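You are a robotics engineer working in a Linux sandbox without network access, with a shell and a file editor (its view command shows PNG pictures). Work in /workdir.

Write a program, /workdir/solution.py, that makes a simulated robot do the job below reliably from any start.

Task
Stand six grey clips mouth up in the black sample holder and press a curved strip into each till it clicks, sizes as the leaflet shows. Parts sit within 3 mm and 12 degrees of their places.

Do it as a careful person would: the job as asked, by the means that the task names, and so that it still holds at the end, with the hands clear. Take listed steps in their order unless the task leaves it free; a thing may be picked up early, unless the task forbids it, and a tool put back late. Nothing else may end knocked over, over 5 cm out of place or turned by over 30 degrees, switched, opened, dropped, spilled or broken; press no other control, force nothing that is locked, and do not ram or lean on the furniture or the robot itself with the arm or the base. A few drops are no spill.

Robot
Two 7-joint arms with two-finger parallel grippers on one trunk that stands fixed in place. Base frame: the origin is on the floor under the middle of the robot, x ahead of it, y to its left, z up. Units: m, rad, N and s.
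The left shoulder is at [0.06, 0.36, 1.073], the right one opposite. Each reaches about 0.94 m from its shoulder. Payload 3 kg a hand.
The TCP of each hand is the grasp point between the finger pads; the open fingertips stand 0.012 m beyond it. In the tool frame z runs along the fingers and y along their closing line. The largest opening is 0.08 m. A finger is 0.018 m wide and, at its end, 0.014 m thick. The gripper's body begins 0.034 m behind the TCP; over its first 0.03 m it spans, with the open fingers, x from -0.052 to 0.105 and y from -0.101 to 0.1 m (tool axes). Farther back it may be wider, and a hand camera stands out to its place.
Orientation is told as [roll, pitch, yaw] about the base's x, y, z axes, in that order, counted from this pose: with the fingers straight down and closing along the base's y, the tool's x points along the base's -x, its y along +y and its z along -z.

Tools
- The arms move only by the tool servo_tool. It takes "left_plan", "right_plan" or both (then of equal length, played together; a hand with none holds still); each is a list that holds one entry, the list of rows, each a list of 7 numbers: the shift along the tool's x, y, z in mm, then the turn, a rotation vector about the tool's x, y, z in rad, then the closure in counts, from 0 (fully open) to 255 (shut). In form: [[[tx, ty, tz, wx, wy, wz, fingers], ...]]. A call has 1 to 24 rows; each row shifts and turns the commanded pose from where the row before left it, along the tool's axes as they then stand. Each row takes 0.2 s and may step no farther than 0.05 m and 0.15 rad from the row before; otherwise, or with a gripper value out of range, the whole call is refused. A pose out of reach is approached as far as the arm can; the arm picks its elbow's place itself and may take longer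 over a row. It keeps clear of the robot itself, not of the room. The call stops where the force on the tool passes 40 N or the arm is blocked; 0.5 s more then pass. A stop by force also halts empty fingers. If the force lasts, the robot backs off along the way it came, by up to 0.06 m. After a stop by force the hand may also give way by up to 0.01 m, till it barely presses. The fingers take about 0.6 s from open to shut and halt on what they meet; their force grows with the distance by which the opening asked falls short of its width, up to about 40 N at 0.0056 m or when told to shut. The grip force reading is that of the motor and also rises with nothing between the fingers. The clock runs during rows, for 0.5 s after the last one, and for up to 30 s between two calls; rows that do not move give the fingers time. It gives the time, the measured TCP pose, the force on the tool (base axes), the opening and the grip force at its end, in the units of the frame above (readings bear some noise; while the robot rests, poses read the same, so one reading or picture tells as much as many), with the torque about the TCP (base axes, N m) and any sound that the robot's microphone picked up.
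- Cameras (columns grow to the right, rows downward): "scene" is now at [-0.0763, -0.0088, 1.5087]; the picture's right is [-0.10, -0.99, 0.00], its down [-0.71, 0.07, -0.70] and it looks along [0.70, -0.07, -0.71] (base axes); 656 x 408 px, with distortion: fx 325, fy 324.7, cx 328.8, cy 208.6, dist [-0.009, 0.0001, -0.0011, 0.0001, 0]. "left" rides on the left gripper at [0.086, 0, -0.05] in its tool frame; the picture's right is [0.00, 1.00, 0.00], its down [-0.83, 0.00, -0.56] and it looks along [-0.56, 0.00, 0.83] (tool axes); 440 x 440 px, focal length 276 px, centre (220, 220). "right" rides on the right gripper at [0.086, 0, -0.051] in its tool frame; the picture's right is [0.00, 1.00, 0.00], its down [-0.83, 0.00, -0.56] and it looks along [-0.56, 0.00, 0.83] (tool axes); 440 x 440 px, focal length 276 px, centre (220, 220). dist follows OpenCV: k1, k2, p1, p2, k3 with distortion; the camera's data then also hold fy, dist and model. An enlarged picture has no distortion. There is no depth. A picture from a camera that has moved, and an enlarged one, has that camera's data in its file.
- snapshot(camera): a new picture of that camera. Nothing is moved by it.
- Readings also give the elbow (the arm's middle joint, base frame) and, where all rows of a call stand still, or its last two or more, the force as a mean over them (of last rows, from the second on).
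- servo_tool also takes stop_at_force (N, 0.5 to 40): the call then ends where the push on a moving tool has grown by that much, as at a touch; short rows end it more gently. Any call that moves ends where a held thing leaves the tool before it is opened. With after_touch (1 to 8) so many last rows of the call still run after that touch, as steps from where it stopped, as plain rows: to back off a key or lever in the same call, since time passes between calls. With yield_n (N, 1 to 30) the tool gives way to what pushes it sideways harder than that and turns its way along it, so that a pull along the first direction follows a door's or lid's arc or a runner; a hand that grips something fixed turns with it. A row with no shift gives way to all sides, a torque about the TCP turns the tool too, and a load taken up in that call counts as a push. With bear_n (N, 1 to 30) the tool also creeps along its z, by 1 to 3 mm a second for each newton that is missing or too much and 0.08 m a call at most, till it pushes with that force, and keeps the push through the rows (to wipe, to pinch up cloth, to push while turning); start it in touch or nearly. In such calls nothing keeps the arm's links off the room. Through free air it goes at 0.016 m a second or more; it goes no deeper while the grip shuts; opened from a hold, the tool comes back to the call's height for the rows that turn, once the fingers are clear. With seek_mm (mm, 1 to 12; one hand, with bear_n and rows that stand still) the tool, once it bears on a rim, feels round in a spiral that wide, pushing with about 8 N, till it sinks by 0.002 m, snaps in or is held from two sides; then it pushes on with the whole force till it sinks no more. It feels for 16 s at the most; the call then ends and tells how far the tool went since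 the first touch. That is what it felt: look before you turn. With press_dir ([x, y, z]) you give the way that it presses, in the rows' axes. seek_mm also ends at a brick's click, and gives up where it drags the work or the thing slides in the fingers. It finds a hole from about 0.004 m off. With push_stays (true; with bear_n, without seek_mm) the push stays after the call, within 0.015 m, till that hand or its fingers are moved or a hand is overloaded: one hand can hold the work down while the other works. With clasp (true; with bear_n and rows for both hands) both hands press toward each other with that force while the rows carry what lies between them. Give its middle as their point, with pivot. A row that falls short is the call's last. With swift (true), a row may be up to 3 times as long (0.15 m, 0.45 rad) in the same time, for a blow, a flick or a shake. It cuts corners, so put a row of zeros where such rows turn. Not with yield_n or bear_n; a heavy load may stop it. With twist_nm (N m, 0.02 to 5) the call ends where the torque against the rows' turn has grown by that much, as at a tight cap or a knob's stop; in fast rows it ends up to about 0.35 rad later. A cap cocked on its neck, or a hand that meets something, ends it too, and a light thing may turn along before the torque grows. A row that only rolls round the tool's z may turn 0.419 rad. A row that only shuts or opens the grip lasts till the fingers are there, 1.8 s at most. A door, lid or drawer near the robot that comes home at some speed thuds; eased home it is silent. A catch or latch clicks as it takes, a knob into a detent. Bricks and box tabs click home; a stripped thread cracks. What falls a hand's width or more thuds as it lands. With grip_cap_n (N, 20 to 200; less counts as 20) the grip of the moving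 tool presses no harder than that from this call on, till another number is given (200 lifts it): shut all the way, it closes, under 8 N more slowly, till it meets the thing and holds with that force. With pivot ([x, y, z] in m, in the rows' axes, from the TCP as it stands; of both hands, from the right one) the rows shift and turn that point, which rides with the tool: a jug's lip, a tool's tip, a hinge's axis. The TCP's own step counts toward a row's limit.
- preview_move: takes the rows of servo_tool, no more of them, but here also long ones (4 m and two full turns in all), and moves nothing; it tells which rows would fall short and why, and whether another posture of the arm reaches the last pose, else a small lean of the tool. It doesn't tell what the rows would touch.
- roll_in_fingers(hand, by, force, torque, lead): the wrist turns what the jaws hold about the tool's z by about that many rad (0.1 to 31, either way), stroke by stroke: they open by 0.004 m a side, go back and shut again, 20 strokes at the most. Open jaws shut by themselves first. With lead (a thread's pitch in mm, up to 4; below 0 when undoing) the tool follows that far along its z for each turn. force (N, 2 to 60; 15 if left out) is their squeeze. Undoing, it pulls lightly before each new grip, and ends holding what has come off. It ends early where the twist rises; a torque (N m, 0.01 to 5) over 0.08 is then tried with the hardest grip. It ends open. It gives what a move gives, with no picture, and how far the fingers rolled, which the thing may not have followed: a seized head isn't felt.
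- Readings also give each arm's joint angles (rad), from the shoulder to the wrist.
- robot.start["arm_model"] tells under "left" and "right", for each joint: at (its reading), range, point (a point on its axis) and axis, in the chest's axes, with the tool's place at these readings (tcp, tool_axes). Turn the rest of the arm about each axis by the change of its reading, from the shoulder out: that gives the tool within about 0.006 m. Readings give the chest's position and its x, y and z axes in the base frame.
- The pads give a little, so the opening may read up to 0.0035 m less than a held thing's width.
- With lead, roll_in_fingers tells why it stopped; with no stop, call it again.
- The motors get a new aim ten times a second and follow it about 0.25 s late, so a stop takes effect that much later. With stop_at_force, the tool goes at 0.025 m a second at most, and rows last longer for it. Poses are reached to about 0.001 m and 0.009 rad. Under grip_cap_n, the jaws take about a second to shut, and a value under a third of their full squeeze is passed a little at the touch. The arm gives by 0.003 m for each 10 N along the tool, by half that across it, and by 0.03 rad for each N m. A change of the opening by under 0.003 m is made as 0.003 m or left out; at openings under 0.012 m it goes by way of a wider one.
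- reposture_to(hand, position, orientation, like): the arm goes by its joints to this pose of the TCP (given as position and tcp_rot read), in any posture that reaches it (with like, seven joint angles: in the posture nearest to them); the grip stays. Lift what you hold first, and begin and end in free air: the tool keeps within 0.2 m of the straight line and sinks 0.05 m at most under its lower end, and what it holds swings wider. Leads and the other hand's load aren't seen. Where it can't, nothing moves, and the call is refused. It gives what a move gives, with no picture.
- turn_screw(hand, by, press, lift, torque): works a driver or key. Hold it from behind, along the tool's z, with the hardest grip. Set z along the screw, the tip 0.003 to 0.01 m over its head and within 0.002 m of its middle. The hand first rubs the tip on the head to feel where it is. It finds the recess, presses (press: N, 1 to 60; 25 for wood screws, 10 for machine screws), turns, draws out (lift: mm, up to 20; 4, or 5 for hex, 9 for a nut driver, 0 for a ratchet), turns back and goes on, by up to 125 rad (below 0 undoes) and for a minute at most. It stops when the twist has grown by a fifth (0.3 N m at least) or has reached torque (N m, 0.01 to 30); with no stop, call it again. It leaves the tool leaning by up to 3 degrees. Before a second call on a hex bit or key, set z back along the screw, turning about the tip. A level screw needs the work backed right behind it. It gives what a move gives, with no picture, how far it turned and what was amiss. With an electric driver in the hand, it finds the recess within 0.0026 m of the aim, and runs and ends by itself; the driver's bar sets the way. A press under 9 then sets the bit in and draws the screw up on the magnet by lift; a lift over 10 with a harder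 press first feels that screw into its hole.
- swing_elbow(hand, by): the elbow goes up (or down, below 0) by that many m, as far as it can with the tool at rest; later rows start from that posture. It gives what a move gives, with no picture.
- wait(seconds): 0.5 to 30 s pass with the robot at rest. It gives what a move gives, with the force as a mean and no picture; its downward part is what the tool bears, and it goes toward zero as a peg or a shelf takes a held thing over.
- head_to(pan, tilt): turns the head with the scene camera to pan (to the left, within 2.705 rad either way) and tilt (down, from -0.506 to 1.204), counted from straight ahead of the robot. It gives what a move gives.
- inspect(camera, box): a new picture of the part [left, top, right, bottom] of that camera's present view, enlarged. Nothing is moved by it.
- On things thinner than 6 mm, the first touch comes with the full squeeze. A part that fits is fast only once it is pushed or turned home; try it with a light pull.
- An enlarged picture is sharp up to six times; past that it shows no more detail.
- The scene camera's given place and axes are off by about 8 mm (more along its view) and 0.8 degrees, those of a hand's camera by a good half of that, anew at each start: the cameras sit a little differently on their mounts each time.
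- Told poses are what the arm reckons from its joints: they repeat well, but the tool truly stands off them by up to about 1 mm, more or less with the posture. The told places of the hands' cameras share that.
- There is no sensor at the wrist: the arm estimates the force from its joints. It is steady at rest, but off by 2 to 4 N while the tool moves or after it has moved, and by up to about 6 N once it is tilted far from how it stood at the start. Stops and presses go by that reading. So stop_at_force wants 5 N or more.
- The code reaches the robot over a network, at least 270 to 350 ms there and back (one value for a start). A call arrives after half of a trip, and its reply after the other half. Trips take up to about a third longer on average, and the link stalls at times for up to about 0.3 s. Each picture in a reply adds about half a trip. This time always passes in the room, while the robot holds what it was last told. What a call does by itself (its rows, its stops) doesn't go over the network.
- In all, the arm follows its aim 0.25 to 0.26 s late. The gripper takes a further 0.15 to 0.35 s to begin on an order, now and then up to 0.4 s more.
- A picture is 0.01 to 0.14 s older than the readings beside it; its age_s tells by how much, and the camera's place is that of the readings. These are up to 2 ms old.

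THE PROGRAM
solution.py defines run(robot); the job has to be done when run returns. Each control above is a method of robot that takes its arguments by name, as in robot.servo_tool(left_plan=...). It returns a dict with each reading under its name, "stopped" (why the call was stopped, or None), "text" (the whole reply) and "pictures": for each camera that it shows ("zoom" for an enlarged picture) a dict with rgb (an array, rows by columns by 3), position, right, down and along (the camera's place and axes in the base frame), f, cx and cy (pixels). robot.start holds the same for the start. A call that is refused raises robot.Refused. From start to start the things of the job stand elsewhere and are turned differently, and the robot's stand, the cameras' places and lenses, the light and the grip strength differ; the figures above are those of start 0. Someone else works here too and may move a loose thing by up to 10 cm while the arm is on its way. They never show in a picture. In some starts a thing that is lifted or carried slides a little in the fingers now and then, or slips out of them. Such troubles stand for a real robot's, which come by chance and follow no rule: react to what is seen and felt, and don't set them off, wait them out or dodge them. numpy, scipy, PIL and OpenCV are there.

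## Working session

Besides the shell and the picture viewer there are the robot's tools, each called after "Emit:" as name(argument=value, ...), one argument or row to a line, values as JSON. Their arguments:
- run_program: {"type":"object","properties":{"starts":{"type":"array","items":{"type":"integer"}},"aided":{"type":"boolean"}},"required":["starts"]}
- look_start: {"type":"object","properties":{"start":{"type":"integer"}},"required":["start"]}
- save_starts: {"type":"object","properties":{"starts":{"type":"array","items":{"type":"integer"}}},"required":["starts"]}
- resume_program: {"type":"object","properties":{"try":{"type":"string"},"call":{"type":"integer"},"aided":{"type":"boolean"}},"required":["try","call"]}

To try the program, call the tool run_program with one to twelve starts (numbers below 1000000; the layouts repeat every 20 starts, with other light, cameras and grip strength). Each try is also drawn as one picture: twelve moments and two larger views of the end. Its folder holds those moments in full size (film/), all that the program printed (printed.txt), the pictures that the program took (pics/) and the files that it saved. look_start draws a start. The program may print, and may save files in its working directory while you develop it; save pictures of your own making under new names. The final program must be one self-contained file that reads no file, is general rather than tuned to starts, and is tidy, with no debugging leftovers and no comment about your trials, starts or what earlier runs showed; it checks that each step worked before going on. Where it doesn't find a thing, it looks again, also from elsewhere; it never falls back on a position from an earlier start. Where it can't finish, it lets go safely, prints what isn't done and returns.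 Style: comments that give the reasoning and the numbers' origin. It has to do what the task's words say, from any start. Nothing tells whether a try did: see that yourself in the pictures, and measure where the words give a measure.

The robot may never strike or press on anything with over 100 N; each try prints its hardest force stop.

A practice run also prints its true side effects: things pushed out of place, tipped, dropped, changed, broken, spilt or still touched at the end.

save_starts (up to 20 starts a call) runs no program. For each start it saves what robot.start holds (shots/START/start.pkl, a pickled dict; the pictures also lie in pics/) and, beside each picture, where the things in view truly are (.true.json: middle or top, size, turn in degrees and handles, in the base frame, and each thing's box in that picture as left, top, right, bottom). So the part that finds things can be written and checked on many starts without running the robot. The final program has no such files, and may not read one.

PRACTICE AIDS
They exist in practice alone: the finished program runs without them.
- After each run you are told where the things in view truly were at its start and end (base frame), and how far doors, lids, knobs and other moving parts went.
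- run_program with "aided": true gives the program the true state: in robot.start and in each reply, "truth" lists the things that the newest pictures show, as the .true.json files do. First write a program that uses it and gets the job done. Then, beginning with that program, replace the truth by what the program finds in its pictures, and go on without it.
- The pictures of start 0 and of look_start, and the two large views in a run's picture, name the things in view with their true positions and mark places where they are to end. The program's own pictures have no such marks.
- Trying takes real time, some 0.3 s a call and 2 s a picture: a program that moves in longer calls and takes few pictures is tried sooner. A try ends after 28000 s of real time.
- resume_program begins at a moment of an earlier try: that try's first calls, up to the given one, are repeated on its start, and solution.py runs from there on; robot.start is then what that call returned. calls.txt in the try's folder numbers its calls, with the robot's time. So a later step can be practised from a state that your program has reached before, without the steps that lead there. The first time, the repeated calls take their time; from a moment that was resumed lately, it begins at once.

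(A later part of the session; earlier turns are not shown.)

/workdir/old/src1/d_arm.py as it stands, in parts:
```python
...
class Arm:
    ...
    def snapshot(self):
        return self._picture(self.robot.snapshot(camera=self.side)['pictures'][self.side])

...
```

```bash
cd /workdir; cat src/i_job.py; cat dev/pm.py
```

```text
# ---------------------------------------------------------------------------
# The job
# ---------------------------------------------------------------------------

# The leaflet's order: all clips from left to right, then two short, two medium and two long strips.
STEPS = [(CLIP, index) for index in range(6)] + [(STRIPS[index // 2], index) for index in range(6)]
MOST_PUSH = 38.0                    # N; the arm stops itself at 40
MOST_MOVES, MOST_FAILURES = 36, 15  # for one step; a part that has fallen badly takes four moves, and may fall again


def mouth_down(picture, frame):
    """Whether the clip at this frame is the other way up. While a clip lies flat, its two ends look alike."""
    as_known, turned_over = (evidence(edge_hits(CLIP, fit(CLIP, each, [picture], np.ones(6), (3, 2, 2)), [picture]))
                             for each in (frame, turned(frame, CLIP.middle, (0, 180, 0))))
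    return turned_over > as_known


class Job:
    def __init__(self, robot):
        self.robot, self.arm = robot, Arm(robot, 'right')
        self.bench = self.worker = self.planner = None
        self.unsure = True  # whether there may be parts that are not known

    def prepare(self):
        idle = Arm(self.robot, 'left')
        idle.go(np.array([400, 420, max(idle.aim[2], 1050), 0, 0, 0]))  # before its own shoulder, out of the way
        self.bench = find_bench(self.robot, self.arm)
        self.worker, self.planner = Worker(self.arm, self.bench), Planner(self.arm, self.bench)

    def look_at(self, index, height, radius, subjects):
        """A close picture over a socket. It is tied to the socket, which takes out the arm's and camera's errors."""
        socket = self.bench.socket(index)
        picture = self.arm.close_up(apply(socket, height * UP), radius, self.bench.things(subjects))
        blockers = picture.blockers
        picture.blockers = np.vstack([self.arm.fingers, solid_of(self.bench.parts)])
        picture = tied(picture, SOCKET, socket)
        if support(edge_hits(SOCKET, socket, [picture])) < SEEN:
            raise Setback('the socket is not to be seen')
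        picture.blockers = blockers
        return picture

    def feel_foot(self, index):
        """Stand the held part on the holder before or behind the socket, to learn how far it reaches below the hand."""
        bench, worker, part = self.bench, self.worker, self.worker.part
        places = [pose(bench.holder[:3, 0] * x) @ bench.goal(part.shape, index) for x in (-16, 14)]
        place = max(places, key=lambda place: min(worker.gap([stance_of(raised(place, 4) @ worker.grip.tool)]), 1))
        worker.travel(stance_of(raised(place, 12) @ worker.grip.tool))
        if worker.lower(22) > 21:
            raise Setback(f'the {part.shape.name} is not felt in the fingers')
        self.arm.shift(-1.5 * UP)  # the stop has backed off a little
        part.frame = worker.held_frame
        worker.note_held(raised(part.frame, bench.holder[2, 3] - part.bottom))

    def hover(self, index, target, subjects):
        """Bring the held part over its socket and see how it truly sits in the fingers. Gives the picture.

        A picture leaves open where along the line of sight the part is; the height found by touch settles that.
        Between the pads it can only have slid or twisted about the closing line. If it has by much, it is not
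        where the picture shows it well, so the whole is done again.
        """
        worker, part = self.worker, self.worker.part
        line, twist = worker.grip.pinch.line, part.shape.twist
        for _ in range(3):
            self.feel_foot(index)
            worker.travel(stance_of(target @ worker.grip.tool))
            part.frame = worker.held_frame
            bottom = part.bottom
            picture = self.look_at(index, bottom - self.bench.holder[2, 3], 21, [part, *subjects])
            guesses = [pose(x * self.bench.holder[:3, 0]) @ turned(part.frame, worker.grip.tool[:3, 3], angle * line)
                       for x in range(-6, 7, 3) for angle in range(-twist, twist + 1, 5)]
            spread = np.r_[np.full(3, 2.0), 0.4 * (1 - abs(line)) + (0.01 + twist / 5) * abs(line)]
            quality, part.frame = locate(part.shape, guesses, [picture], 4, spread, tries=6)
            if quality < GLIMPSED:
                raise Setback(f'the {part.shape.name} is not seen in the fingers')
            worker.note_held(slid(part.frame, part.frame[:3, 3], picture.eye, bottom - part.bottom))
            if abs(difference(target, part.frame)).max() < 5:
                break
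        return picture

    def seen_fitted(self, part, index, picture):
        """Whether the picture shows the part at its goal, within about the task's limits. Notes where exactly it is."""
        goal = self.bench.goal(part.shape, index)
        quality, frame = locate(part.shape, [goal], [picture], 3, [1, 1, 1, 3, 3, 3])
        part.frame = slid(frame, apply(frame, part.shape.middle), picture.eye, goal[2, 3] - frame[2, 3])
        error = abs(difference(goal, frame))
        return quality > SEEN and error[:3].max() < 3.5 and error[3:].max() < CLIP_LEAN

    def leave_fitted(self, index):
        """Let go of the part at its goal. Tells whether it is seen to stay there."""
        part = self.worker.part
        part.frame = self.bench.goal(part.shape, index)
        self.worker.release(25)
        picture = self.look_at(index, min(part.shape.middle[2], 16), min(part.shape.radius + 9, 30), [part])
        return self.seen_fitted(part, index, picture)

    def review(self):
        """Check that the fitted strips stand in their places. One not seen from any side is lost with its clip."""
        bench = self.bench
        doubtful = bench.fitted_strips()
        for yaws in ((0, -35), (15, 45)):
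            if doubtful:
                shapes = read_row(self.worker, bench.holder, [part.frame for part in doubtful], 4, yaws)
                doubtful = [part for part, shape in zip(doubtful, shapes) if shape is not part.shape]
        bench.parts = [part for part in bench.parts if part.socket not in [strip.socket for strip in doubtful]]

    def stand_clip(self, index):
        """Measure the held clip against its socket and stand it in there."""
        worker, clip, goal = self.worker, self.worker.part, self.bench.goal(CLIP, index)
        for _ in range(4):
            if mouth_down(self.hover(index, raised(goal, SOCKET_HEIGHT + 4), []), clip.frame):
                raise Setback('the clip is held mouth down')
            tool = raised(goal, SOCKET_HEIGHT + 2) @ worker.grip.tool
            self.arm.go(stance_of(tool))
            worker.align(tool, inverse(worker.grip.tool)[:3, 3], np.array([0.55, 0.55, 1.2]))
            if worker.sink(goal, 3):
                if not self.leave_fitted(index):
                    raise Setback('the clip does not stand as it should')
                clip.socket = index
                return
        raise Setback('the clip does not go into its socket')

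    def enter_clip(self, mouth, roll):
        """Thread the held strip into the mouth (a frame). Tells whether it got down to the catch.

        The slot is only 0.3 mm wider than the strip, less than the arm's scatter. So the strip is rolled, one
        corner dips in and slides up to its guide, and then the other drops in. The clip's slotted face is 4 mm
        taller than the band across its back. The strip is laid against that face, which leads it past the band.
        The steps are (towards the band, along the slot, over the mouth, roll); the catch is 10 mm down.
        """
        worker, arm = self.worker, self.arm

        def tool(x, y, z, angle=0):
            return mouth @ pose([x, y * np.sign(roll), z], turn(x=angle)) @ worker.grip.tool

        def feel(*steps):
            arm.follow([stance_of(tool(*step)) + trim for step in steps], step=1.5, stop_at_force=TOUCH + 2)
            return mouth[2, 3] - worker.held_frame[2, 3]

        start = tool(0.3, 1, 3, roll)
        arm.go(stance_of(start), step=4)
        worker.align(start, inverse(worker.grip.tool)[:3, 3], np.array([0.55, 0.55, 1]))
        trim = arm.aim - stance_of(start)
        if all(feel((0.3, before, -1.5, roll), (0.3, after, -1.5, roll), (0.3, after, -3.5, roll)) < 1.5
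               for before, after in ((1, -1.5), (-1.5, -2.5))):
            return False
        feel((0.3, 0, -3.5), (-1, 0, -3.5))
        if feel((-1, 0, -8)) < 6 and feel((-2, 0, -3.5), (-2, 0, -8)) < 6:
            return False
        return feel((-0.3, 0, -8), (-0.3, 0, -18)) > 9.9

    def press_home(self):
        """Push harder step by step till the click is heard.

        The arm gives sideways under the push, by up to 4 mm. Each step takes that back, to keep the push straight.
        """
        arm, start = self.arm, self.arm.tool[:2, 3]
        for _ in range(16):
            if arm.heard_snap or arm.force[2] > MOST_PUSH or arm.shift([*(start - arm.tool[:2, 3]), -2], step=1.2):
                break
        return arm.heard_snap

    def press_strip(self, index):
        """Thread the held strip into its clip and press it home. If need be, shift it or lead with the other corner."""
        bench, worker = self.bench, self.worker
        strip, clip, socket = worker.part, bench.fitted(index, clip=True), bench.socket(index)
        for roll, offset in ((7, 0), (7, 0.5), (-7, 0), (-7, -0.5)):
            # From 9 mm over the clip, the strip's end is seen clear of the holder's back edge.
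            picture = self.hover(index, raised(socket, CLIP.size[2] + 9), [clip])
            picture.blockers = np.vstack([picture.blockers, strip.solid])
            if not self.seen_fitted(clip, index, picture):
                bench.parts.remove(clip)
                raise Setback('the clip is no longer in its socket')
            mouth = pose(apply(clip.frame, [0, offset, CLIP.size[2]]), socket[:3, :3])
            if self.enter_clip(mouth, roll) and self.press_home():
                strip.socket = index  # it has clicked, so pulling at it again would lift the clip out
                if not self.leave_fitted(index) or not self.undone():
                    self.review()
                return
            worker.check_load()
            self.arm.follow([at_height(self.arm.aim, self.arm.tool[2, 3] + 16)], step=3)
        raise Setback('the strip does not click into its clip')

    def choose(self, shape, goal, failures):
        """(part, grip, place) of the next move. Parts in the way of the row go first, lying ones last.

        After repeated failures the fingers get more room, where that can be had. If no part can be gripped,
        one is pushed out of its corner, and all are looked for anew.
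        """
        bench = self.bench
        row = placed(bench.holder, boxes((-16, 16, -120, 120, 4, 40)))
        parts = sorted(bench.loose(shape), key=lambda part: (part.rest[0], np.linalg.norm(part.middle - goal[:3, 3])))
        parts = [part for part in parts if clearance(part.solid, row) < 0] or parts
        for slack, part in itertools.product(sorted({1.5 * min(failures, 3), 0}, reverse=True), parts):
            if move := self.planner.next_move(part, goal, slack):
                return part, *move
        stances = next(filter(None, map(self.planner.nudge_for, parts)), None)
        bench.parts = [part for part in bench.parts if part not in parts]
        if stances:
            self.worker.nudge(*stances)
        raise Setback(f'no {shape.name} is found that the hand can take')

    def advance(self, shape, index, failures):
        """Move one part a step towards this socket."""
        bench, worker, goal = self.bench, self.worker, self.bench.goal(shape, index)
        if self.unsure or not bench.loose(shape):
            survey(worker)
            self.unsure = False
        part, grip, place = self.choose(shape, goal, failures)
        try:
            worker.pick(part, grip)
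            if place is not goal:
                worker.put(place)
                if shape is not CLIP:  # it may have bounced, and its ends are best told apart on the bare mat
                    bench.parts.remove(part)
                    self.unsure = True
            elif shape is CLIP:
                self.stand_clip(index)
            else:
                self.press_strip(index)
        except (Setback, self.robot.Refused):
            self.let_go()
            if part.socket is None:
                bench.parts.remove(part)
            raise

    def let_go(self):
        """Free the hand. What it holds goes back to its slot or to a free place; failing that, straight down."""
        worker, arm, part = self.worker, self.arm, self.worker.part
        arm.follow([at_height(arm.aim, arm.tool[2, 3] + 15)], step=5)
        if worker.loaded and part.slot is not None:
            with contextlib.suppress(Setback, self.robot.Refused):
                worker.put_back()
        if worker.loaded:
            part.frame = worker.held_frame
            with contextlib.suppress(Setback, self.robot.Refused):
                if (place := self.planner.place_for(part, worker.grip, part.rest[1])) is not None:
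                    worker.put(place)
        if worker.loaded:
            worker.lower(arm.tool[2, 3] - self.bench.height)
            worker.release()
        worker.part = worker.grip = None
        arm.set_opening(30)

    def undone(self):
        return [(shape, index) for shape, index in STEPS
                if self.bench is None or not self.bench.fitted(index, shape is CLIP)]

    def work(self):
        moves, failures = collections.Counter(), collections.Counter()
        while self.undone() and moves[step := self.undone()[0]] < MOST_MOVES:
            moves[step] += 1
            try:
                self.advance(*step, failures[step])
            except (Setback, self.robot.Refused) as trouble:
                print(f'Setback with the {step[0].name} for place {step[1] + 1}: {trouble}')
                failures[step] += 1
                self.unsure = True
                if failures[step] > MOST_FAILURES:
                    raise

    def withdraw(self):
        if self.bench:
            self.arm.follow([at_height(self.arm.aim, max(self.arm.aim[2], self.bench.height + 220))])


def run(robot):
    job = Job(robot)
    try:
        job.prepare()
        job.work()
    except (Setback, robot.Refused) as trouble:
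        print('Stopped:', trouble)
    job.withdraw()
    for shape, index in job.undone():
        print(f'Not done: the {shape.name} at place {index + 1} from the left.')
# usage: pm.py run cols n1 n2 ... : montage of saved pictures by call number
import sys,cv2,numpy as np,glob,os
def table(run):
    calls=[int(l.split()[0]) for l in open(f'runs/{run}/calls.txt') if 'inspect' in l]
    files=sorted(glob.glob(f'runs/{run}/pics/*_zoom.png'),key=lambda f:int(os.path.basename(f).split('_')[0]))
    return dict(zip(calls,files))
if __name__=='__main__':
    run,cols=sys.argv[1],int(sys.argv[2]); ims=[]; T=table(run)
    for n in sys.argv[3:]:
        im=cv2.resize(cv2.rotate(np.clip(cv2.imread(T[int(n)])*1.2,0,255).astype(np.uint8),cv2.ROTATE_180),(280,280),interpolation=cv2.INTER_AREA)
        cv2.putText(im,n,(3,14),0,0.5,(0,255,255),1); ims.append(im)
    while len(ims)%cols: ims.append(np.zeros_like(ims[0]))
    cv2.imwrite('pics/m.png',np.vstack([np.hstack(ims[i:i+cols]) for i in range(0,len(ims),cols)]))
```

```bash
cd /workdir; python3 dev/pm.py 062_start127 5 407 414 428 437 441 442 443 444 447 448 449 450 453 456 459 460 461 462 465 466 467 468 481 484 506
```

```text
(no output)
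```

View /workdir/pics/m.png

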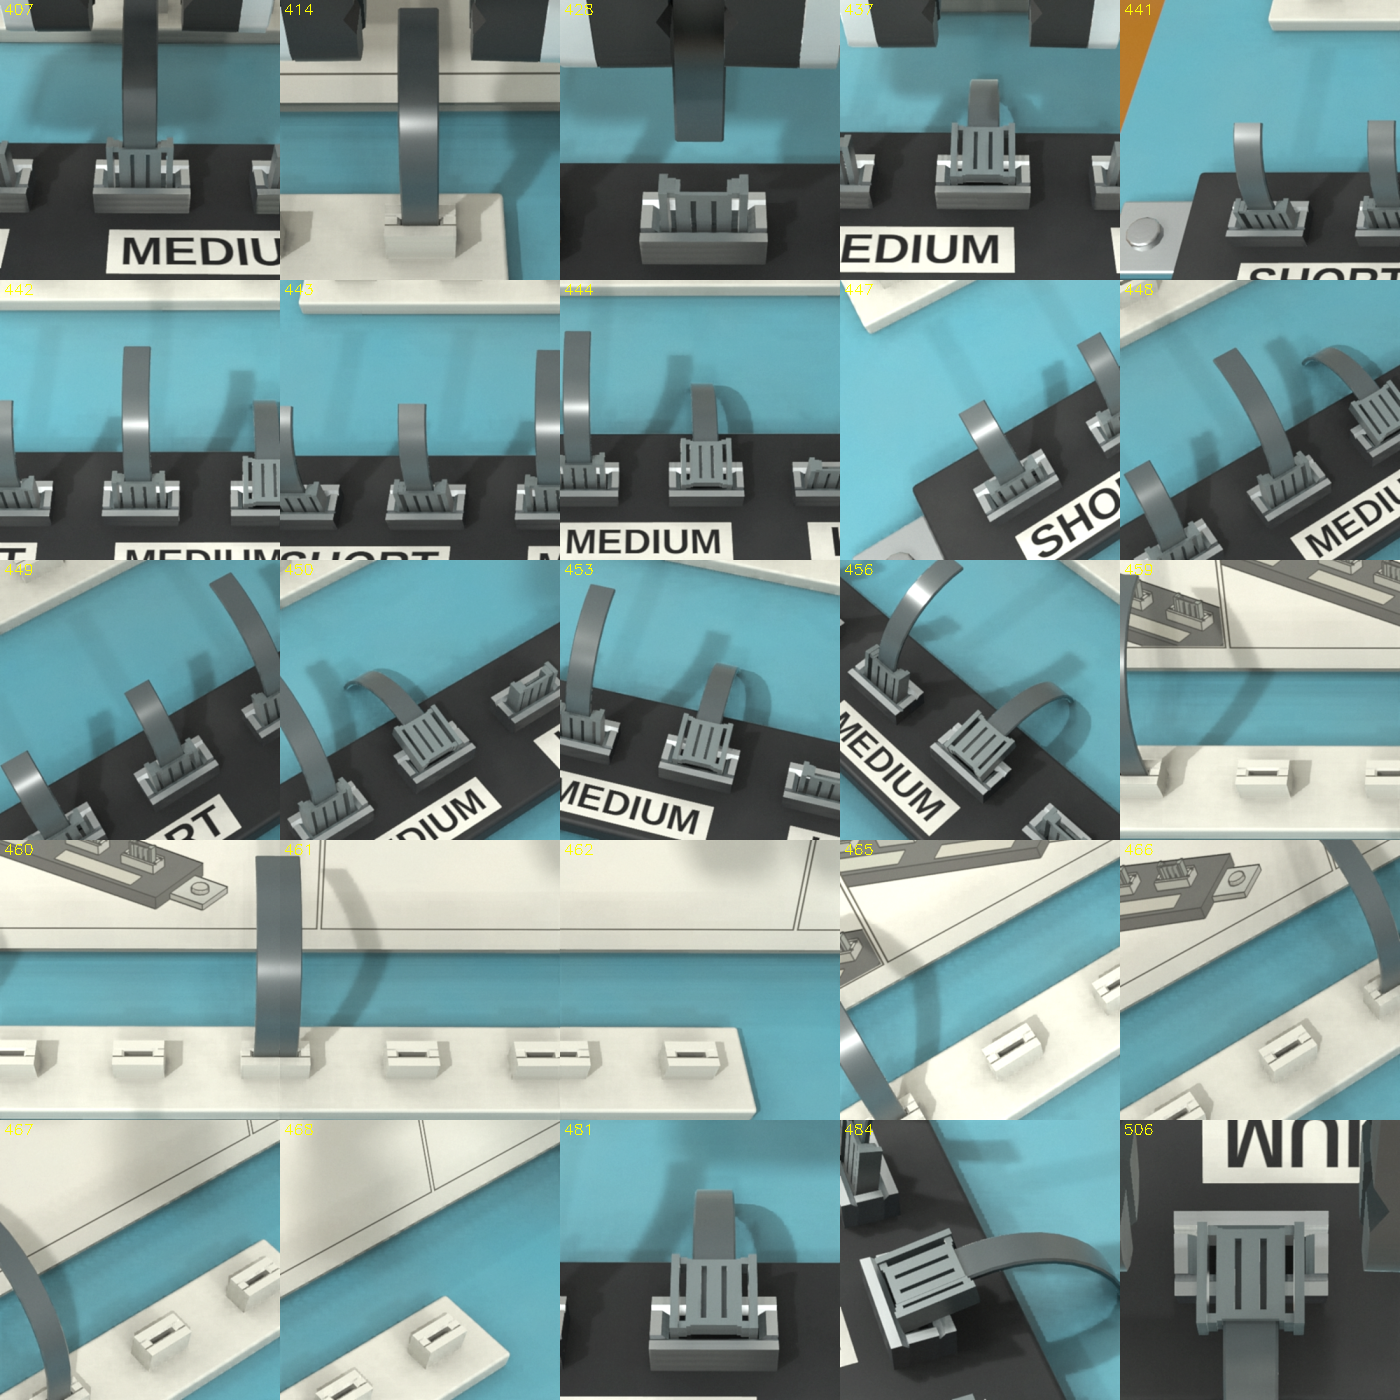

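```bash
cd /workdir; ls runs/062_start127 runs/062_start127/film | head -50; cat src/d_arm.py
```

```text
runs/062_start127:
calls.txt
film
film.png
pics
printed.txt
solution.py

runs/062_start127/film:
00_0s.png
01_78s.png
02_135s.png
03_267s.png
04_406s.png
05_693s.png
06_869s.png
07_1282s.png
08_1603s.png
09_2252s.png
10_2656s.png
11_3048s.png
# ---------------------------------------------------------------------------
# The arm
# ---------------------------------------------------------------------------

FINGERS_DOWN = np.diag([-1.0, 1.0, -1.0])
FULL_OPENING = 80.0
FINGERTIP = 12.0   # how far the fingers reach beyond the TCP
MIDDLE_YAW = 60.0  # the wrist turns about half a turn to either side of this

# The hand in tool axes, from the robot's data and from side views; 1.5 mm more covers its tilt error.
HAND_BODY = grown(np.vstack([
    boxes((-22, 22, -102, 102, -50, -34), (-32, 32, -104, 104, -110, -50),  # gripper
          (-54, -22, -18, 18, -85, -45), (22, 100, -15, 15, -100, -65),     # connector and camera stalk
          (-55, 55, -55, 55, -135, -110), (-90, 90, -90, 90, -300, -135)),  # wrist
    placed(pose([93, 0, -60.5], turn(y=-34)), boxes((-13, 13, -21, 21, -13, 13)))]), 1.5)
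# The forearm ends 207 mm behind the TCP and off to one side. The arm picks that side, so it may be anywhere in a disc.
FOREARM = boxes(*[(-x, x, -y, y, -260, -155) for x, y in ((250, 100), (180, 180), (100, 250))])


def finger_solid(opening):
    """Each finger as its chamfered tip, its pad and the two steps of its shank, as the hand camera shows them."""
    pieces = [(6, 0, 14.5, 9, 12), (9, 0, 14.5, -5, 9), (10, 8, 20.5, -12, -5), (11, 8, 26, -34, -12)]
    return boxes(*[(-half, half, side * (opening / 2 + inner), side * (opening / 2 + outer), top, bottom)
                   for half, inner, outer, top, bottom in pieces for side in (-1, 1)])


def hand_solid(opening):
    return np.vstack([finger_solid(opening), HAND_BODY])


def pad_shape(opening):
    """The lines where the black pads meet the white fingers, and the fingertips' outline."""
    lines = np.array([((9, 9.55, -4), (9, 9.55, 9)), ((-7, 8.35, -5), (7, 8.35, -5)), ((9, 14.4, 0), (9, 14.4, 9)),
                      ((9, 1.5, 10.3), (9, 13, 10.3)), ((-8.3, 1, -5), (-8.3, 7.5, -5))]) + [0, opening / 2, 0]
    return Shape(*along_lines([*lines, *lines * [1, -1, 1]], 0.5))


def tool_frame(stance):
    """The tool at a stance (x, y, z, yaw, pitch, roll). At yaw 0 its camera is nearest the robot; pitch lifts it."""
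    yaw, pitch, roll = stance[3:]
    return pose(stance[:3], turn(z=yaw) @ turn(x=roll, y=pitch) @ FINGERS_DOWN)


def stance_of(frame, near_yaw=MIDDLE_YAW):
    rotation = frame[:3, :3] @ FINGERS_DOWN
    yaw = heading([rotation[0, 0] + rotation[1, 1], rotation[1, 0] - rotation[0, 1]])
    roll, pitch, _ = Rotation.from_matrix(turn(z=-yaw) @ rotation).as_rotvec(degrees=True)
    return np.r_[frame[:3, 3], near_yaw + wrapped(yaw - near_yaw), pitch, roll]


def subdivided(stances, step, swing):
    """The way through these stances in steps of at most step mm and swing degrees."""
    way = [stances[0]]
    for start, end in itertools.pairwise(stances):
        count = max(np.linalg.norm((end - start)[:3]) / step, np.linalg.norm((end - start)[3:]) / swing, 1)
        way.extend(np.linspace(start, end, int(np.ceil(count)) + 1)[1:])
    return way


class Arm:
    """Moves one hand in base coordinates and takes its camera's pictures."""

    def __init__(self, robot, side):
        self.robot, self.side = robot, side
        self._read(robot.start)
        self.aim = stance_of(self.tool)  # rows add to the commanded pose, so it is kept beside the measured one
        self.closure = 0.0
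        picture = Picture(robot.start['pictures'][side])
        self.camera, self.focal = inverse(self.tool) @ picture.told, picture.focal
        self.mount = np.zeros(6)  # how the camera truly sits, from its told place

    def _read(self, reply):
        self.reply = reply
        self.tool = pose(1000 * np.array(reply[self.side + '_position']),
                         Rotation.from_euler('xyz', reply[self.side + '_tcp_rot']).as_matrix() @ FINGERS_DOWN)
        self.opening = 1000 * reply[self.side + '_width']
        self.force = np.array(reply[self.side + '_ft_force'])
        self.heard_snap = 'snap' in str(reply.get('heard'))

    def _plan(self, way):
        steps = [difference(*pair) for pair in itertools.pairwise(map(tool_frame, way))]
        return {self.side + '_plan': [[[*step[:3].tolist(), *np.radians(step[3:]).tolist(), self.closure]
                                       for step in steps]]}

    @property
    def stance(self):
        return stance_of(self.tool, self.aim[3])

    @property
    def fingers(self):
        return placed(self.tool, finger_solid(self.opening))

    def reaches(self, stances):
        way = subdivided([self.aim, *stances], 1000, 120)
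        return 'every row is in reach' in self.robot.preview_move(**self._plan(way))['text']

    def follow(self, stances, step=35.0, **options):
        """Go straight through the stances. Gives the reason if the arm was stopped.

        A row may go 50 mm and turn 8.6 degrees, and a call has 24 of them. A stop moves the commanded pose.
        """
        way = subdivided([self.aim, *stances], step, 7.5)
        for first in range(0, len(way) - 1, 24):
            leg = way[first:first + 25]
            self._read(self.robot.servo_tool(**self._plan(leg), **options))
            self.aim = leg[-1]
            if self.reply['stopped']:
                self.aim = stance_of(self.tool, leg[len(leg) // 2][3])
                if "on the row's line" in self.reply['stopped']:
                    line = unit(leg[-1][:3] - leg[0][:3])
                    self.aim = np.r_[leg[0][:3] + line * (line @ (self.aim - leg[0])[:3]), leg[-1][3:]]
                return self.reply['stopped']
        return None

    def arrives(self, *stances, step=35.0):
        """Go through free air. Tells whether the tool got there; falling short resets the commanded pose."""
        for way in (stances, stances[-1:]):
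            if stopped := self.follow(way, step):
                raise Setback(f'the {self.side} arm was stopped: {stopped}')
            if abs(self.stance - self.aim).max() < 2.5:  # poses are reached to 1 mm and half a degree
                return True
            self.aim = self.stance
        return False

    def go(self, *stances, step=35.0):
        if not self.arrives(*stances, step=step):
            raise Setback(f'the {self.side} arm does not get to its place')

    def swing_elbow(self, rise):
        self._read(self.robot.swing_elbow(hand=self.side, by=rise / 1000))
        self.aim = self.stance

    def shift(self, offset, step=35.0, **options):
        return self.follow([self.aim + np.r_[offset, 0, 0, 0]], step, **options)

    def seek(self, force, width):
        """Bear down and feel round in a spiral till the load sinks; then push on with this force."""
        self.follow([self.aim] * 2, bear_n=force, seek_mm=width, press_dir=(-self.tool[2, :3]).tolist())
        self.aim = self.stance

    def set_opening(self, opening, squeeze=40):
        self.closure = float(255 * (1 - opening / FULL_OPENING))
        self.follow([self.aim], grip_cap_n=squeeze)

    def enlarge(self, box, blockers=NOTHING):
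        shot = self.robot.inspect(camera=self.side, box=[int(side) for side in box])['pictures']['zoom']
        return Picture(shot, self.mount, np.vstack([self.fingers, blockers]))

    def close_up(self, point, radius, blockers=NOTHING):
        """An enlarged picture of what lies within radius of the point; 74 pixels is the sharp limit of six times."""
        camera = nudged(self.tool @ self.camera, self.mount)
        local = apply(inverse(camera), point)
        half = np.clip(round(self.focal * radius / local[2]), 37, 220)
        middle = np.clip(np.round(220 + self.focal * local[:2] / local[2]), half, 440 - half)
        return self.enlarge([*(middle - half), *(middle + half)], near_sight_line(blockers, point, camera, radius))

    def aimed_at(self, point, distance, yaw, pitch):
        """The stance that has the point in the middle of the picture."""
        camera = tool_frame([0, 0, 0, yaw, pitch, 0]) @ self.camera
        return np.r_[point - apply(camera, [0, 0, distance]), yaw, pitch, 0]

    def calibrate_camera(self):
        """The told camera place is millimetres off. The hand's own fingertips show where it truly sits.

        Other openings put them before another background.
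        """
        for opening in (50, 36, 64):
            self.set_opening(opening)
            picture = self.close_up(apply(self.tool, [0, 0, 3]), opening / 2 + 34)
            picture.blockers = NOTHING
            guesses = [raised(self.tool, height) for height in np.arange(-18, 19, 1.5)]
            quality, seen = locate(pad_shape(self.opening), guesses, [picture], 18, [3, 3, 3, 0.3, 0.01, 0.3], 4)
            if quality > 0.75:
                self.mount = difference(picture.told, self.tool @ inverse(seen) @ picture.frame)
                return
        raise Setback('the hand camera does not see the fingertips')
```

```bash
cd /workdir; cat src/f_worker.py; cat mk.sh; ls dev
```

```text
# ---------------------------------------------------------------------------
# Moving about the bench, picking and placing
# ---------------------------------------------------------------------------

PLAY = 8.0        # how much wider than a part the fingers open: twice what its place may be off, on each side
HOVER = 35.0      # height over a grip from which the part is looked at once more, clear of the fingertips
TRAVEL_GAP = 8.0  # room kept on long moves, in which the arm lags and cuts corners
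LEAST_GAP = 0.8   # room round the fingers at a part; the arm lands within half a millimetre
TOUCH = 6.0       # N; the force estimate wanders by up to 4 N
SHUT = 0.15       # an opening up to this means empty fingers; a strip held by its faces reads more
SEEK_PUSH = 10.0  # N that take a part down its socket, a little over the 8 N with which the seek feels round


class Grip(collections.namedtuple('Grip', 'pinch tool slide', defaults=[0])):
    """How the hand holds a part: the pinch, the tool's frame in the part's frame, and how far closing slides it."""

    @property
    def landing(self):
        """The tool's frame in the part's frame before the fingers close."""
        return self.tool @ pose([0, self.slide, 0])

    @property
    def opening(self):
        return self.pinch.width + PLAY + 2 * abs(self.slide)


def at_height(stance, height):
    return np.r_[stance[:2], height, stance[3:]]


def upright(stance):
    return np.r_[stance[:4], 0, 0]


def room_for(frame, grip, obstacles, slack=0):
    """The least gap (up to 2.5 mm) round the hand that grips a part at this frame, landing slack mm to any side."""
    hand = placed(frame @ grip.landing, np.vstack([finger_solid(grip.pinch.width), hand_solid(grip.opening)]))
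    shifts = slack * np.array([(1, 0, 0), (-1, 0, 0), (0, 1, 0), (0, -1, 0)])[:4 if slack else 1]
    return clearance(np.vstack([placed(pose(shift), hand) for shift in shifts]), obstacles, 2.5)


class Worker:
    """The working arm, with what it holds and the bench that it must keep clear of."""

    def __init__(self, arm, bench):
        self.arm, self.bench = arm, bench
        self.part = self.grip = None

    @property
    def held_frame(self):
        return self.arm.tool @ inverse(self.grip.tool)

    @property
    def loaded(self):
        return self.part is not None and self.arm.opening > SHUT

    def note_held(self, frame):
        """Take this as the held part's true frame."""
        self.part.frame, self.grip = frame, Grip(self.grip.pinch, inverse(frame) @ self.arm.tool)

    def gap(self, stances):
        """The least room along a way, for the forearm, the hand and its load."""
        load = placed(inverse(self.grip.tool), self.part.shape.hull) if self.part else NOTHING
        solid, obstacles = np.vstack([hand_solid(self.arm.opening), load]), self.bench.obstacles([self.part])
        return min(min(clearance(placed(tool, solid), obstacles), self.bench.forearm_gap(tool))
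                   for tool in map(tool_frame, subdivided(stances, 12, 5)))

    def routes(self, goal):
        """The legs of free ways: straight if that is free; else up, across and down, maybe turning amid the bench.

        The lowest comes first, since a part that falls from high up bounces off the table. An upright hand needs
        the least height, so it may cross upright and lean only at the ends; but a leaning one reaches farther.
        """
        start, manners = self.arm.aim, [np.copy, upright]
        if self.gap([start, goal]) >= TRAVEL_GAP:
            yield [[goal]]
            return
        hub = self.bench.spot(*self.bench.limits.mean(0) - [50, 0])[:2]
        for rise, detour in sorted(itertools.product(range(0, 220, 10), (0, 60)), key=sum):
            first, last = (at_height(stance, max(start[2], goal[2]) + rise) for stance in (start, goal))
            for manner in tuple(manners):
                ends, down = [manner(first), manner(last)], [upright(goal), goal] if manner is upright else [goal]
                across = [ends[0], *[np.r_[hub, end[2:]] for end in ends if detour], ends[1]]
                if self.gap(across) >= TRAVEL_GAP and min(self.gap([first, ends[0]]), self.gap([ends[1], *down])) > 0.5:
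                    manners.remove(manner)
                    yield [[first, *across], down]  # a repeated stance is a pause, which keeps the corner sharp

    def get_to(self, goal):
        """Go to the goal if there is a way. Tells whether there is.

        Leaning the hand in the arm's own plane can run the wrist into its stop, which the preview doesn't foresee.
        With the hand upright the elbow can be swung aside, and then the wrist rolls round the stop.
        """
        arm = self.arm
        for _ in range(3):
            legs = next((legs for legs in self.routes(goal) if arm.reaches(sum(legs, []))), None)
            if legs is None:
                return False
            if all(arm.arrives(*leg) for leg in legs):
                self.check_load()
                return True
            self.straighten(elbow_rise=-150)
        return False

    def straighten(self, elbow_rise):
        """Lift the hand till there is room to set it upright, do so, and swing the elbow."""
        overs = [at_height(self.arm.aim, self.arm.aim[2] + rise) for rise in range(0, 120, 10)]
        over = next((over for over in overs if self.gap([over, upright(over)]) >= TRAVEL_GAP), overs[-1])
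        self.arm.arrives(over, over, upright(over))
        self.arm.swing_elbow(elbow_rise)

    def travel(self, goal):
        if not self.get_to(goal):
            raise Setback('there is no free way for the hand')

    def view(self, point, yaw):
        """Go where the camera sees the point from this side, as close as there is room. Tells whether it got there."""
        stances = [self.arm.aimed_at(point, distance, self.bench.yaw + yaw, pitch)
                   for distance, pitch in ((160, -8), (190, 0), (230, 12))]
        return any(self.gap([stance]) >= TRAVEL_GAP and self.get_to(stance) for stance in stances)

    def holds(self, pinch):
        """The pads give, so a grip reads about 0.8 mm under the part's width, and up to 3.5 mm on a point."""
        return max(pinch.width - 3.5, SHUT) < self.arm.opening < pinch.width + 1.2

    def check_load(self):
        if self.part and not self.holds(self.grip.pinch):
            raise Setback(f'the {self.part.shape.name} has slipped')

    def lower(self, depth, step=2.0):
        """Go down till something is touched. Gives how far the hand went."""
        start = self.arm.tool[2, 3]
        self.arm.shift(-depth * UP, step, stop_at_force=TOUCH)
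        return start - self.arm.tool[2, 3]

    def align(self, tool, point, tolerance):
        """Bring a point (in tool axes) to where it lies at this tool frame.

        The arm lands on a grid of 1 mm, so the tolerance has to be over half of that.
        """
        for _ in range(3):
            error = apply(tool, point) - apply(self.arm.tool, point)
            if (abs(error) < tolerance).all():
                return
            self.arm.shift(np.round(error))

    def sight(self, part):
        """Where the part is seen now. One picture tells no depth, so it keeps its height."""
        picture = self.arm.close_up(part.middle, part.shape.radius + 6, self.bench.things([part]))
        spread = np.r_[np.full(3, 2.0), 0.1 + 3 * abs(part.frame[2, :3])]  # it may have slid or turned, not tilted
        guesses = [turned(part.frame, part.shape.middle, yaw * part.frame[2, :3]) for yaw in range(-8, 9, 4)]
        quality, frame = locate(part.shape, guesses, [picture], 5, spread, tries=3)
        if quality < GLIMPSED:
            raise Setback(f'the {part.shape.name} is no longer where it was')
        middle = apply(frame, part.shape.middle)
        return slid(frame, middle, picture.eye, part.middle[2] - middle[2])

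    def pick(self, part, grip):
        """Look at the part once more from just above it, grip it and lift it.

        That look may be 2 mm off itself. So in a narrow place the fingers follow it only as far as they have room.
        """
        arm, planned, obstacles = self.arm, part.middle, self.bench.obstacles([part])
        self.travel(stance_of(raised(part.frame @ grip.tool, HOVER)))
        arm.set_opening(grip.opening)
        part.frame = self.sight(part)
        aims = [pose(share * (planned - part.middle)) @ part.frame for share in np.linspace(0, 1, 5)]
        tool = max(aims, key=lambda aim: min(room_for(aim, grip, obstacles), LEAST_GAP)) @ grip.landing
        stance = stance_of(tool, arm.aim[3])
        above = max(corners(part.solid)[..., 2].max() - stance[2], 0) + FINGERTIP + 4
        arm.go(at_height(stance, stance[2] + above), step=12)
        self.align(raised(tool, above), np.zeros(3), 0.7)
        # A touch on the table ends up to 3 mm short, as the arm backs off; one on a lying clip, 5 mm or more.
        if self.lower(depth := arm.tool[2, 3] - stance[2], step=4) < depth - 4:
            raise Setback(f'the fingers have met something beside the {part.shape.name}')
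        arm.set_opening(0, grip.pinch.squeeze)
        # Closing centres and squares the part; the hand's other errors stay in the grip.
        errors = difference(part.frame @ grip.tool, arm.tool) * [1, 0, 1, 0, 1, 0]
        self.part, self.grip = part, Grip(grip.pinch, nudged(grip.tool, errors))
        if part.slot is not None:
            part.slot = self.held_frame
        if arm.shift(12 * UP, step=4, stop_at_force=15):  # a part weighs a gram, so this much means it is caught
            self.release()
            raise Setback(f'the {part.shape.name} does not come up')
        self.check_load()

    def nudge(self, start, end):
        """Push gently with the shut fingertips from one stance to the other."""
        self.arm.set_opening(0)
        self.travel(at_height(start, start[2] + HOVER))
        if self.lower(HOVER, step=4) > HOVER - 2:
            self.arm.follow([end], step=2, stop_at_force=TOUCH + 2)
        self.arm.shift(HOVER * UP, step=10)

    def release(self, lift=30.0):
        """Take the load off the hand, open it and lift it."""
        self.arm.follow([at_height(self.arm.aim, self.arm.tool[2, 3])])
        self.arm.set_opening(self.grip.opening)
        self.part = self.grip = None
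        self.arm.shift(lift * UP, step=10)

    def sink(self, place, width):
        """Lower the held part into its socket or slot; from the rim, feel round this wide. Tells whether it is in."""
        self.lower(self.held_frame[2, 3] - place[2, 3] + 6)
        if self.held_frame[2, 3] - place[2, 3] > 2:
            self.arm.seek(SEEK_PUSH, width)
        self.check_load()
        return self.held_frame[2, 3] - place[2, 3] < 2

    def put(self, place):
        """Set the held part down by touch."""
        self.travel(stance_of(raised(place, 12) @ self.grip.tool))
        self.lower(20)
        self.check_load()
        self.part.frame = place
        self.release()
        self.straighten(elbow_rise=400)  # the posture from which most can be reached

    def put_back(self):
        """Return the held strip to its slot, which is 7 mm deep. It is let go only once it is in."""
        for width in (3, 4, 5, 6):
            tool = raised(self.part.slot, 10) @ self.grip.tool
            self.travel(stance_of(tool))
            self.align(tool, inverse(self.grip.tool)[:3, 3], np.array([0.55, 0.55, 1.2]))
            if self.sink(self.part.slot, width):
                self.release()
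                return


#!/bin/sh
cd /workdir; cat src/[a-z]_*.py dev/dbg.py dev/wrap.py $@ > solution.py; python3 -c "import ast;ast.parse(open('solution.py').read())"; python3 -m pyflakes solution.py 2>/dev/null | head
c1.pkl
c2.pkl
c3.pkl
cal14.pkl
cases.pkl
clipx.pkl
dbg.py
e1.py
e10.py
e11.py
e12.py
e13.py
e2.py
e3.py
e4.py
e5.py
e6.py
e7.py
e8.py
e9.py
fk.py
ik.py
lane.py
lib0.py
lib1.py
lint.py
m1.py
m10.py
m11.py
m12.py
m13.py
m14.py
m15.py
m16.py
m2.py
m3.py
m4.py
m5.py
m6.py
m7.py
m8.py
m9.py
mc.py
mc2.py
mkcases.py
mont.py
o.sh
off.py
p_lean.py
p_strip.py
pm.py
reg.py
res.py
show.py
sub.py
sum.sh
t1.py
t2.py
t3.py
v1.py
v10.py
v11.py
v12.py
v13.py
v14.py
v15.py
v16.py
v17.py
v18.py
v19.py
v2.py
v20.py
v3.py
v4.py
v5.py
v6.py
v7.py
v8.py
v9.py
vis0.py
wrap.py
x0.npy
x_back.py
x_drop.py
x_moving.py
x_reach.py
x_strips.py
```

```bash
cd /workdir; cp solution.py old/final_062.py; cat > solution.py <<'EOF'
import numpy as np
def run(robot):
    print(robot.start['text'][:1500])
    robot.inspect(camera='right', box=[140,140,300,300])
    robot.snapshot(camera='right')
    robot.snapshot(camera='scene')
EOF
```

```text
(no output)
```

Emit:
resume_program(
  try="062_start127",
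  call=433,
)

```text
start 127: the program ran to its end; ended at 599 s after 3 calls; force stops 0; side effects: sh strip3 is still touched; picture: runs/063_start127/film.png
truly, at the start (base frame, m): upright grey clip middle [0.653, -0.1, 0.747], turned -78.0 degrees; upright grey clip middle [0.61, -0.017, 0.747], turned 109.0 degrees; upright grey clip middle [0.55, -0.056, 0.747], turned 74.0 degrees; upright grey clip middle [0.644, -0.361, 0.747], turned -179.0 degrees; upright grey clip middle [0.665, -0.173, 0.747], turned -155.0 degrees; upright grey clip middle [0.655, -0.265, 0.747], turned 34.0 degrees; short sample strip middle [0.712, -0.254, 0.762], turned -90.0 degrees; short sample strip middle [0.712, -0.146, 0.762], turned -90.0 degrees; medium sample strip middle [0.717, -0.29, 0.765], turned -90.0 degrees; medium sample strip middle [0.717, -0.182, 0.765], turned -90.0 degrees; long sample strip middle [0.725, -0.11, 0.768], turned -90.0 degrees; long sample strip middle [0.725, -0.218, 0.768], turned -90.0 degrees; white sample box lid flap middle [0.495, 0.06, 0.741], turned to 0.0 degrees (shut 90.0, open 0.0); white sample box left lid wing middle [0.61, 0.153, 0.741], turned to 0.0 degrees (shut 90.0, open 0.0); white sample box lid middle [0.495, 0.156, 0.741], turned to 0.0 degrees (shut 90.0, open 0.0); yellow packet middle [0.7, 0.152, 0.75], turned -85.0 degrees
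truly, at the end (base frame, m): upright grey clip middle [0.61, -0.11, 0.755], turned -90.0 degrees; upright grey clip middle [0.61, -0.254, 0.755], turned -90.0 degrees; upright grey clip middle [0.61, -0.218, 0.756], turned -90.0 degrees; upright grey clip middle [0.61, -0.29, 0.755], turned -90.0 degrees; upright grey clip middle [0.61, -0.145, 0.755], turned -90.0 degrees; upright grey clip middle [0.611, -0.181, 0.755], turned -90.0 degrees; short sample strip middle [0.617, -0.145, 0.766], turned -90.0 degrees; short sample strip middle [0.616, -0.11, 0.766], turned -90.0 degrees; medium sample strip middle [0.622, -0.218, 0.77], turned -89.0 degrees; medium sample strip middle [0.625, -0.181, 0.768], turned -90.0 degrees; long sample strip middle [0.725, -0.11, 0.768], turned -90.0 degrees; long sample strip middle [0.725, -0.218, 0.768], turned -90.0 degrees; leaflet middle [0.844, -0.23, 0.873], turned -90.0 degrees; white sample box lid flap middle [0.495, 0.06, 0.741], turned to 0.0 degrees (shut 90.0, open 0.0); white sample box right front ear middle [0.369, 0.469, 0.741], turned to -0.0 degrees (shut 90.0, open 0.0); white sample box right side middle [0.369, 0.362, 0.741], turned to 0.0 degrees (shut 90.0, open 0.0)
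truly, parts that move: white sample box lid flap turns from 90 (shut) to 0 (open) degrees: 0 at the start, 0 to 0 on the way, 0 at the end; white sample box left lid wing turns from 90 (shut) to 0 (open) degrees: 0 at the start, 0 to 0 on the way, 0 at the end; white sample box lid turns from 90 (shut) to 0 (open) degrees: 0 at the start, 0 to 0 on the way, 0 at the end; white sample box right front ear turns from 90 (shut) to 0 (open) degrees: -0 at the start, -0 to -0 on the way, -0 at the end; white sample box right side turns from 90 (shut) to 0 (open) degrees: 0 at the start, 0 to 0 on the way, 0 at the end; white sample box front wall turns from 90 (shut) to 0 (open) degrees: -0 at the start, -0 to -0 on the way, -0 at the end; white sample box right lid wing turns from 90 (shut) to 0 (open) degrees: 0 at the start, 0 to 0 on the way, 0 at the end
time: 596.9
left_position: [0.4001, 0.42, 1.0504]
left_tcp_rot: [0.0, 0.0, 0.002]
left_ft_force: [0.3, -1.7, 0.7]
left_wrist_torque: [0.14, 0.11, -0.24]
left_width: 0.0801
left_finger_force: 0.0
left_joint angles: [0.077, -0.635, -0.241, 2.712, -0.162, 1.058, -0.037]
left_elbow: [-0.0607, 0.3888, 1.3749]
right_position: [0.6116, -0.2184, 0.7792]
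right_tcp_rot: [-0.009, 0.0, -0.007]
right_ft_force: [-0.3, 0.2, -1.9]
right_wrist_torque: [-0.09, 0.12, 0.25]
right_width: 0.0068
right_finger_force: 39.1
right_joint angles: [0.365, 0.571, -0.103, 2.121, 0.108, 0.457, 0.188]
right_elbow: [0.2869, -0.2819, 1.2951]
right joints allow a turn about the tool's z of: [2.443, -4.538]
chest position: [-0.0, -0.0, 1.073]
chest axes: [[1.0, 0.0, 0.0], [0.0, 1.0, 0.0], [0.0, 0.0, 1.0]]
head pan, tilt: [-0.155, 0.806]
heard: snap
stopped in row 8 (right hand): the force on the tool changed by as much as was asked; the commanded pose now lies on the row's line, as far along as the tool got
```

Emit:
resume_program(
  try="062_start127",
  call=435,
)

```text
start 127: the program ran to its end; ended at 601 s after 3 calls; force stops 0; side effects: none; picture: runs/064_start127/film.png
truly, at the start (base frame, m): upright grey clip middle [0.653, -0.1, 0.747], turned -78.0 degrees; upright grey clip middle [0.61, -0.017, 0.747], turned 109.0 degrees; upright grey clip middle [0.55, -0.056, 0.747], turned 74.0 degrees; upright grey clip middle [0.644, -0.361, 0.747], turned -179.0 degrees; upright grey clip middle [0.665, -0.173, 0.747], turned -155.0 degrees; upright grey clip middle [0.655, -0.265, 0.747], turned 34.0 degrees; short sample strip middle [0.712, -0.254, 0.762], turned -90.0 degrees; short sample strip middle [0.712, -0.146, 0.762], turned -90.0 degrees; medium sample strip middle [0.717, -0.29, 0.765], turned -90.0 degrees; medium sample strip middle [0.717, -0.182, 0.765], turned -90.0 degrees; long sample strip middle [0.725, -0.11, 0.768], turned -90.0 degrees; long sample strip middle [0.725, -0.218, 0.768], turned -90.0 degrees; white sample box lid flap middle [0.495, 0.06, 0.741], turned to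 0.0 degrees (shut 90.0, open 0.0); white sample box left lid wing middle [0.61, 0.153, 0.741], turned to 0.0 degrees (shut 90.0, open 0.0); white sample box lid middle [0.495, 0.156, 0.741], turned to 0.0 degrees (shut 90.0, open 0.0); yellow packet middle [0.7, 0.152, 0.75], turned -85.0 degrees
truly, at the end (base frame, m): upright grey clip middle [0.61, -0.254, 0.755], turned -90.0 degrees; upright grey clip middle [0.614, -0.218, 0.756], turned -90.0 degrees; upright grey clip middle [0.61, -0.29, 0.755], turned -90.0 degrees; upright grey clip middle [0.61, -0.145, 0.755], turned -90.0 degrees; upright grey clip middle [0.611, -0.181, 0.755], turned -90.0 degrees; short sample strip middle [0.617, -0.145, 0.766], turned -90.0 degrees; medium sample strip middle [0.631, -0.218, 0.748], turned -90.0 degrees; medium sample strip middle [0.625, -0.181, 0.768], turned -90.0 degrees; long sample strip middle [0.725, -0.11, 0.768], turned -90.0 degrees; long sample strip middle [0.725, -0.218, 0.768], turned -90.0 degrees; leaflet middle [0.844, -0.23, 0.873], turned -90.0 degrees; white sample box lid flap middle [0.495, 0.06, 0.741], turned to 0.0 degrees (shut 90.0, open 0.0); white sample box right front ear middle [0.369, 0.469, 0.741], turned to -0.0 degrees (shut 90.0, open 0.0); white sample box right side middle [0.369, 0.362, 0.741], turned to 0.0 degrees (shut 90.0, open 0.0); white sample box front wall middle [0.495, 0.468, 0.741], turned to -0.0 degrees (shut 90.0, open 0.0); white sample box middle [0.495, 0.362, 0.741], turned -180.0 degrees
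truly, parts that move: white sample box lid flap turns from 90 (shut) to 0 (open) degrees: 0 at the start, 0 to 0 on the way, 0 at the end; white sample box left lid wing turns from 90 (shut) to 0 (open) degrees: 0 at the start, 0 to 0 on the way, 0 at the end; white sample box lid turns from 90 (shut) to 0 (open) degrees: 0 at the start, 0 to 0 on the way, 0 at the end; white sample box right front ear turns from 90 (shut) to 0 (open) degrees: -0 at the start, -0 to -0 on the way, -0 at the end; white sample box right side turns from 90 (shut) to 0 (open) degrees: 0 at the start, 0 to 0 on the way, 0 at the end; white sample box front wall turns from 90 (shut) to 0 (open) degrees: -0 at the start, -0 to -0 on the way, -0 at the end
time: 599.7
left_position: [0.4001, 0.4201, 1.0504]
left_tcp_rot: [0.0, 0.0, 0.002]
left_ft_force: [0.3, -1.7, 0.7]
left_mean force: [0.34, -1.73, 0.7]
left_wrist_torque: [0.13, 0.11, -0.24]
left_width: 0.0801
left_finger_force: 0.0
left_joint angles: [0.077, -0.637, -0.241, 2.712, -0.162, 1.058, -0.037]
left_elbow: [-0.0608, 0.3889, 1.3751]
right_position: [0.6115, -0.218, 0.7793]
right_tcp_rot: [-0.009, 0.0, -0.007]
right_ft_force: [0.0, 0.2, -1.7]
right_mean force: [-0.05, 0.32, -2.06]
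right_wrist_torque: [-0.08, 0.13, 0.25]
right_width: 0.0158
right_finger_force: 0.1
right_joint angles: [0.365, 0.569, -0.103, 2.121, 0.108, 0.457, 0.188]
right_elbow: [0.287, -0.2821, 1.295]
right joints allow a turn about the tool's z of: [2.443, -4.538]
chest position: [-0.0, -0.0, 1.073]
chest axes: [[1.0, 0.0, 0.0], [0.0, 1.0, 0.0], [0.0, 0.0, 1.0]]
head pan, tilt: [-0.155, 0.806]
```

```bash
cd /workdir; ls runs/063_start127/pics | tail; ls runs/064*/pics | tail
```

```text
482_zoom.json
482_zoom.png
483_right.json
483_right.png
484_scene.json
484_scene.png
485_zoom.json
485_zoom.png
486_right.json
486_right.png
487_scene.json
487_scene.png
```

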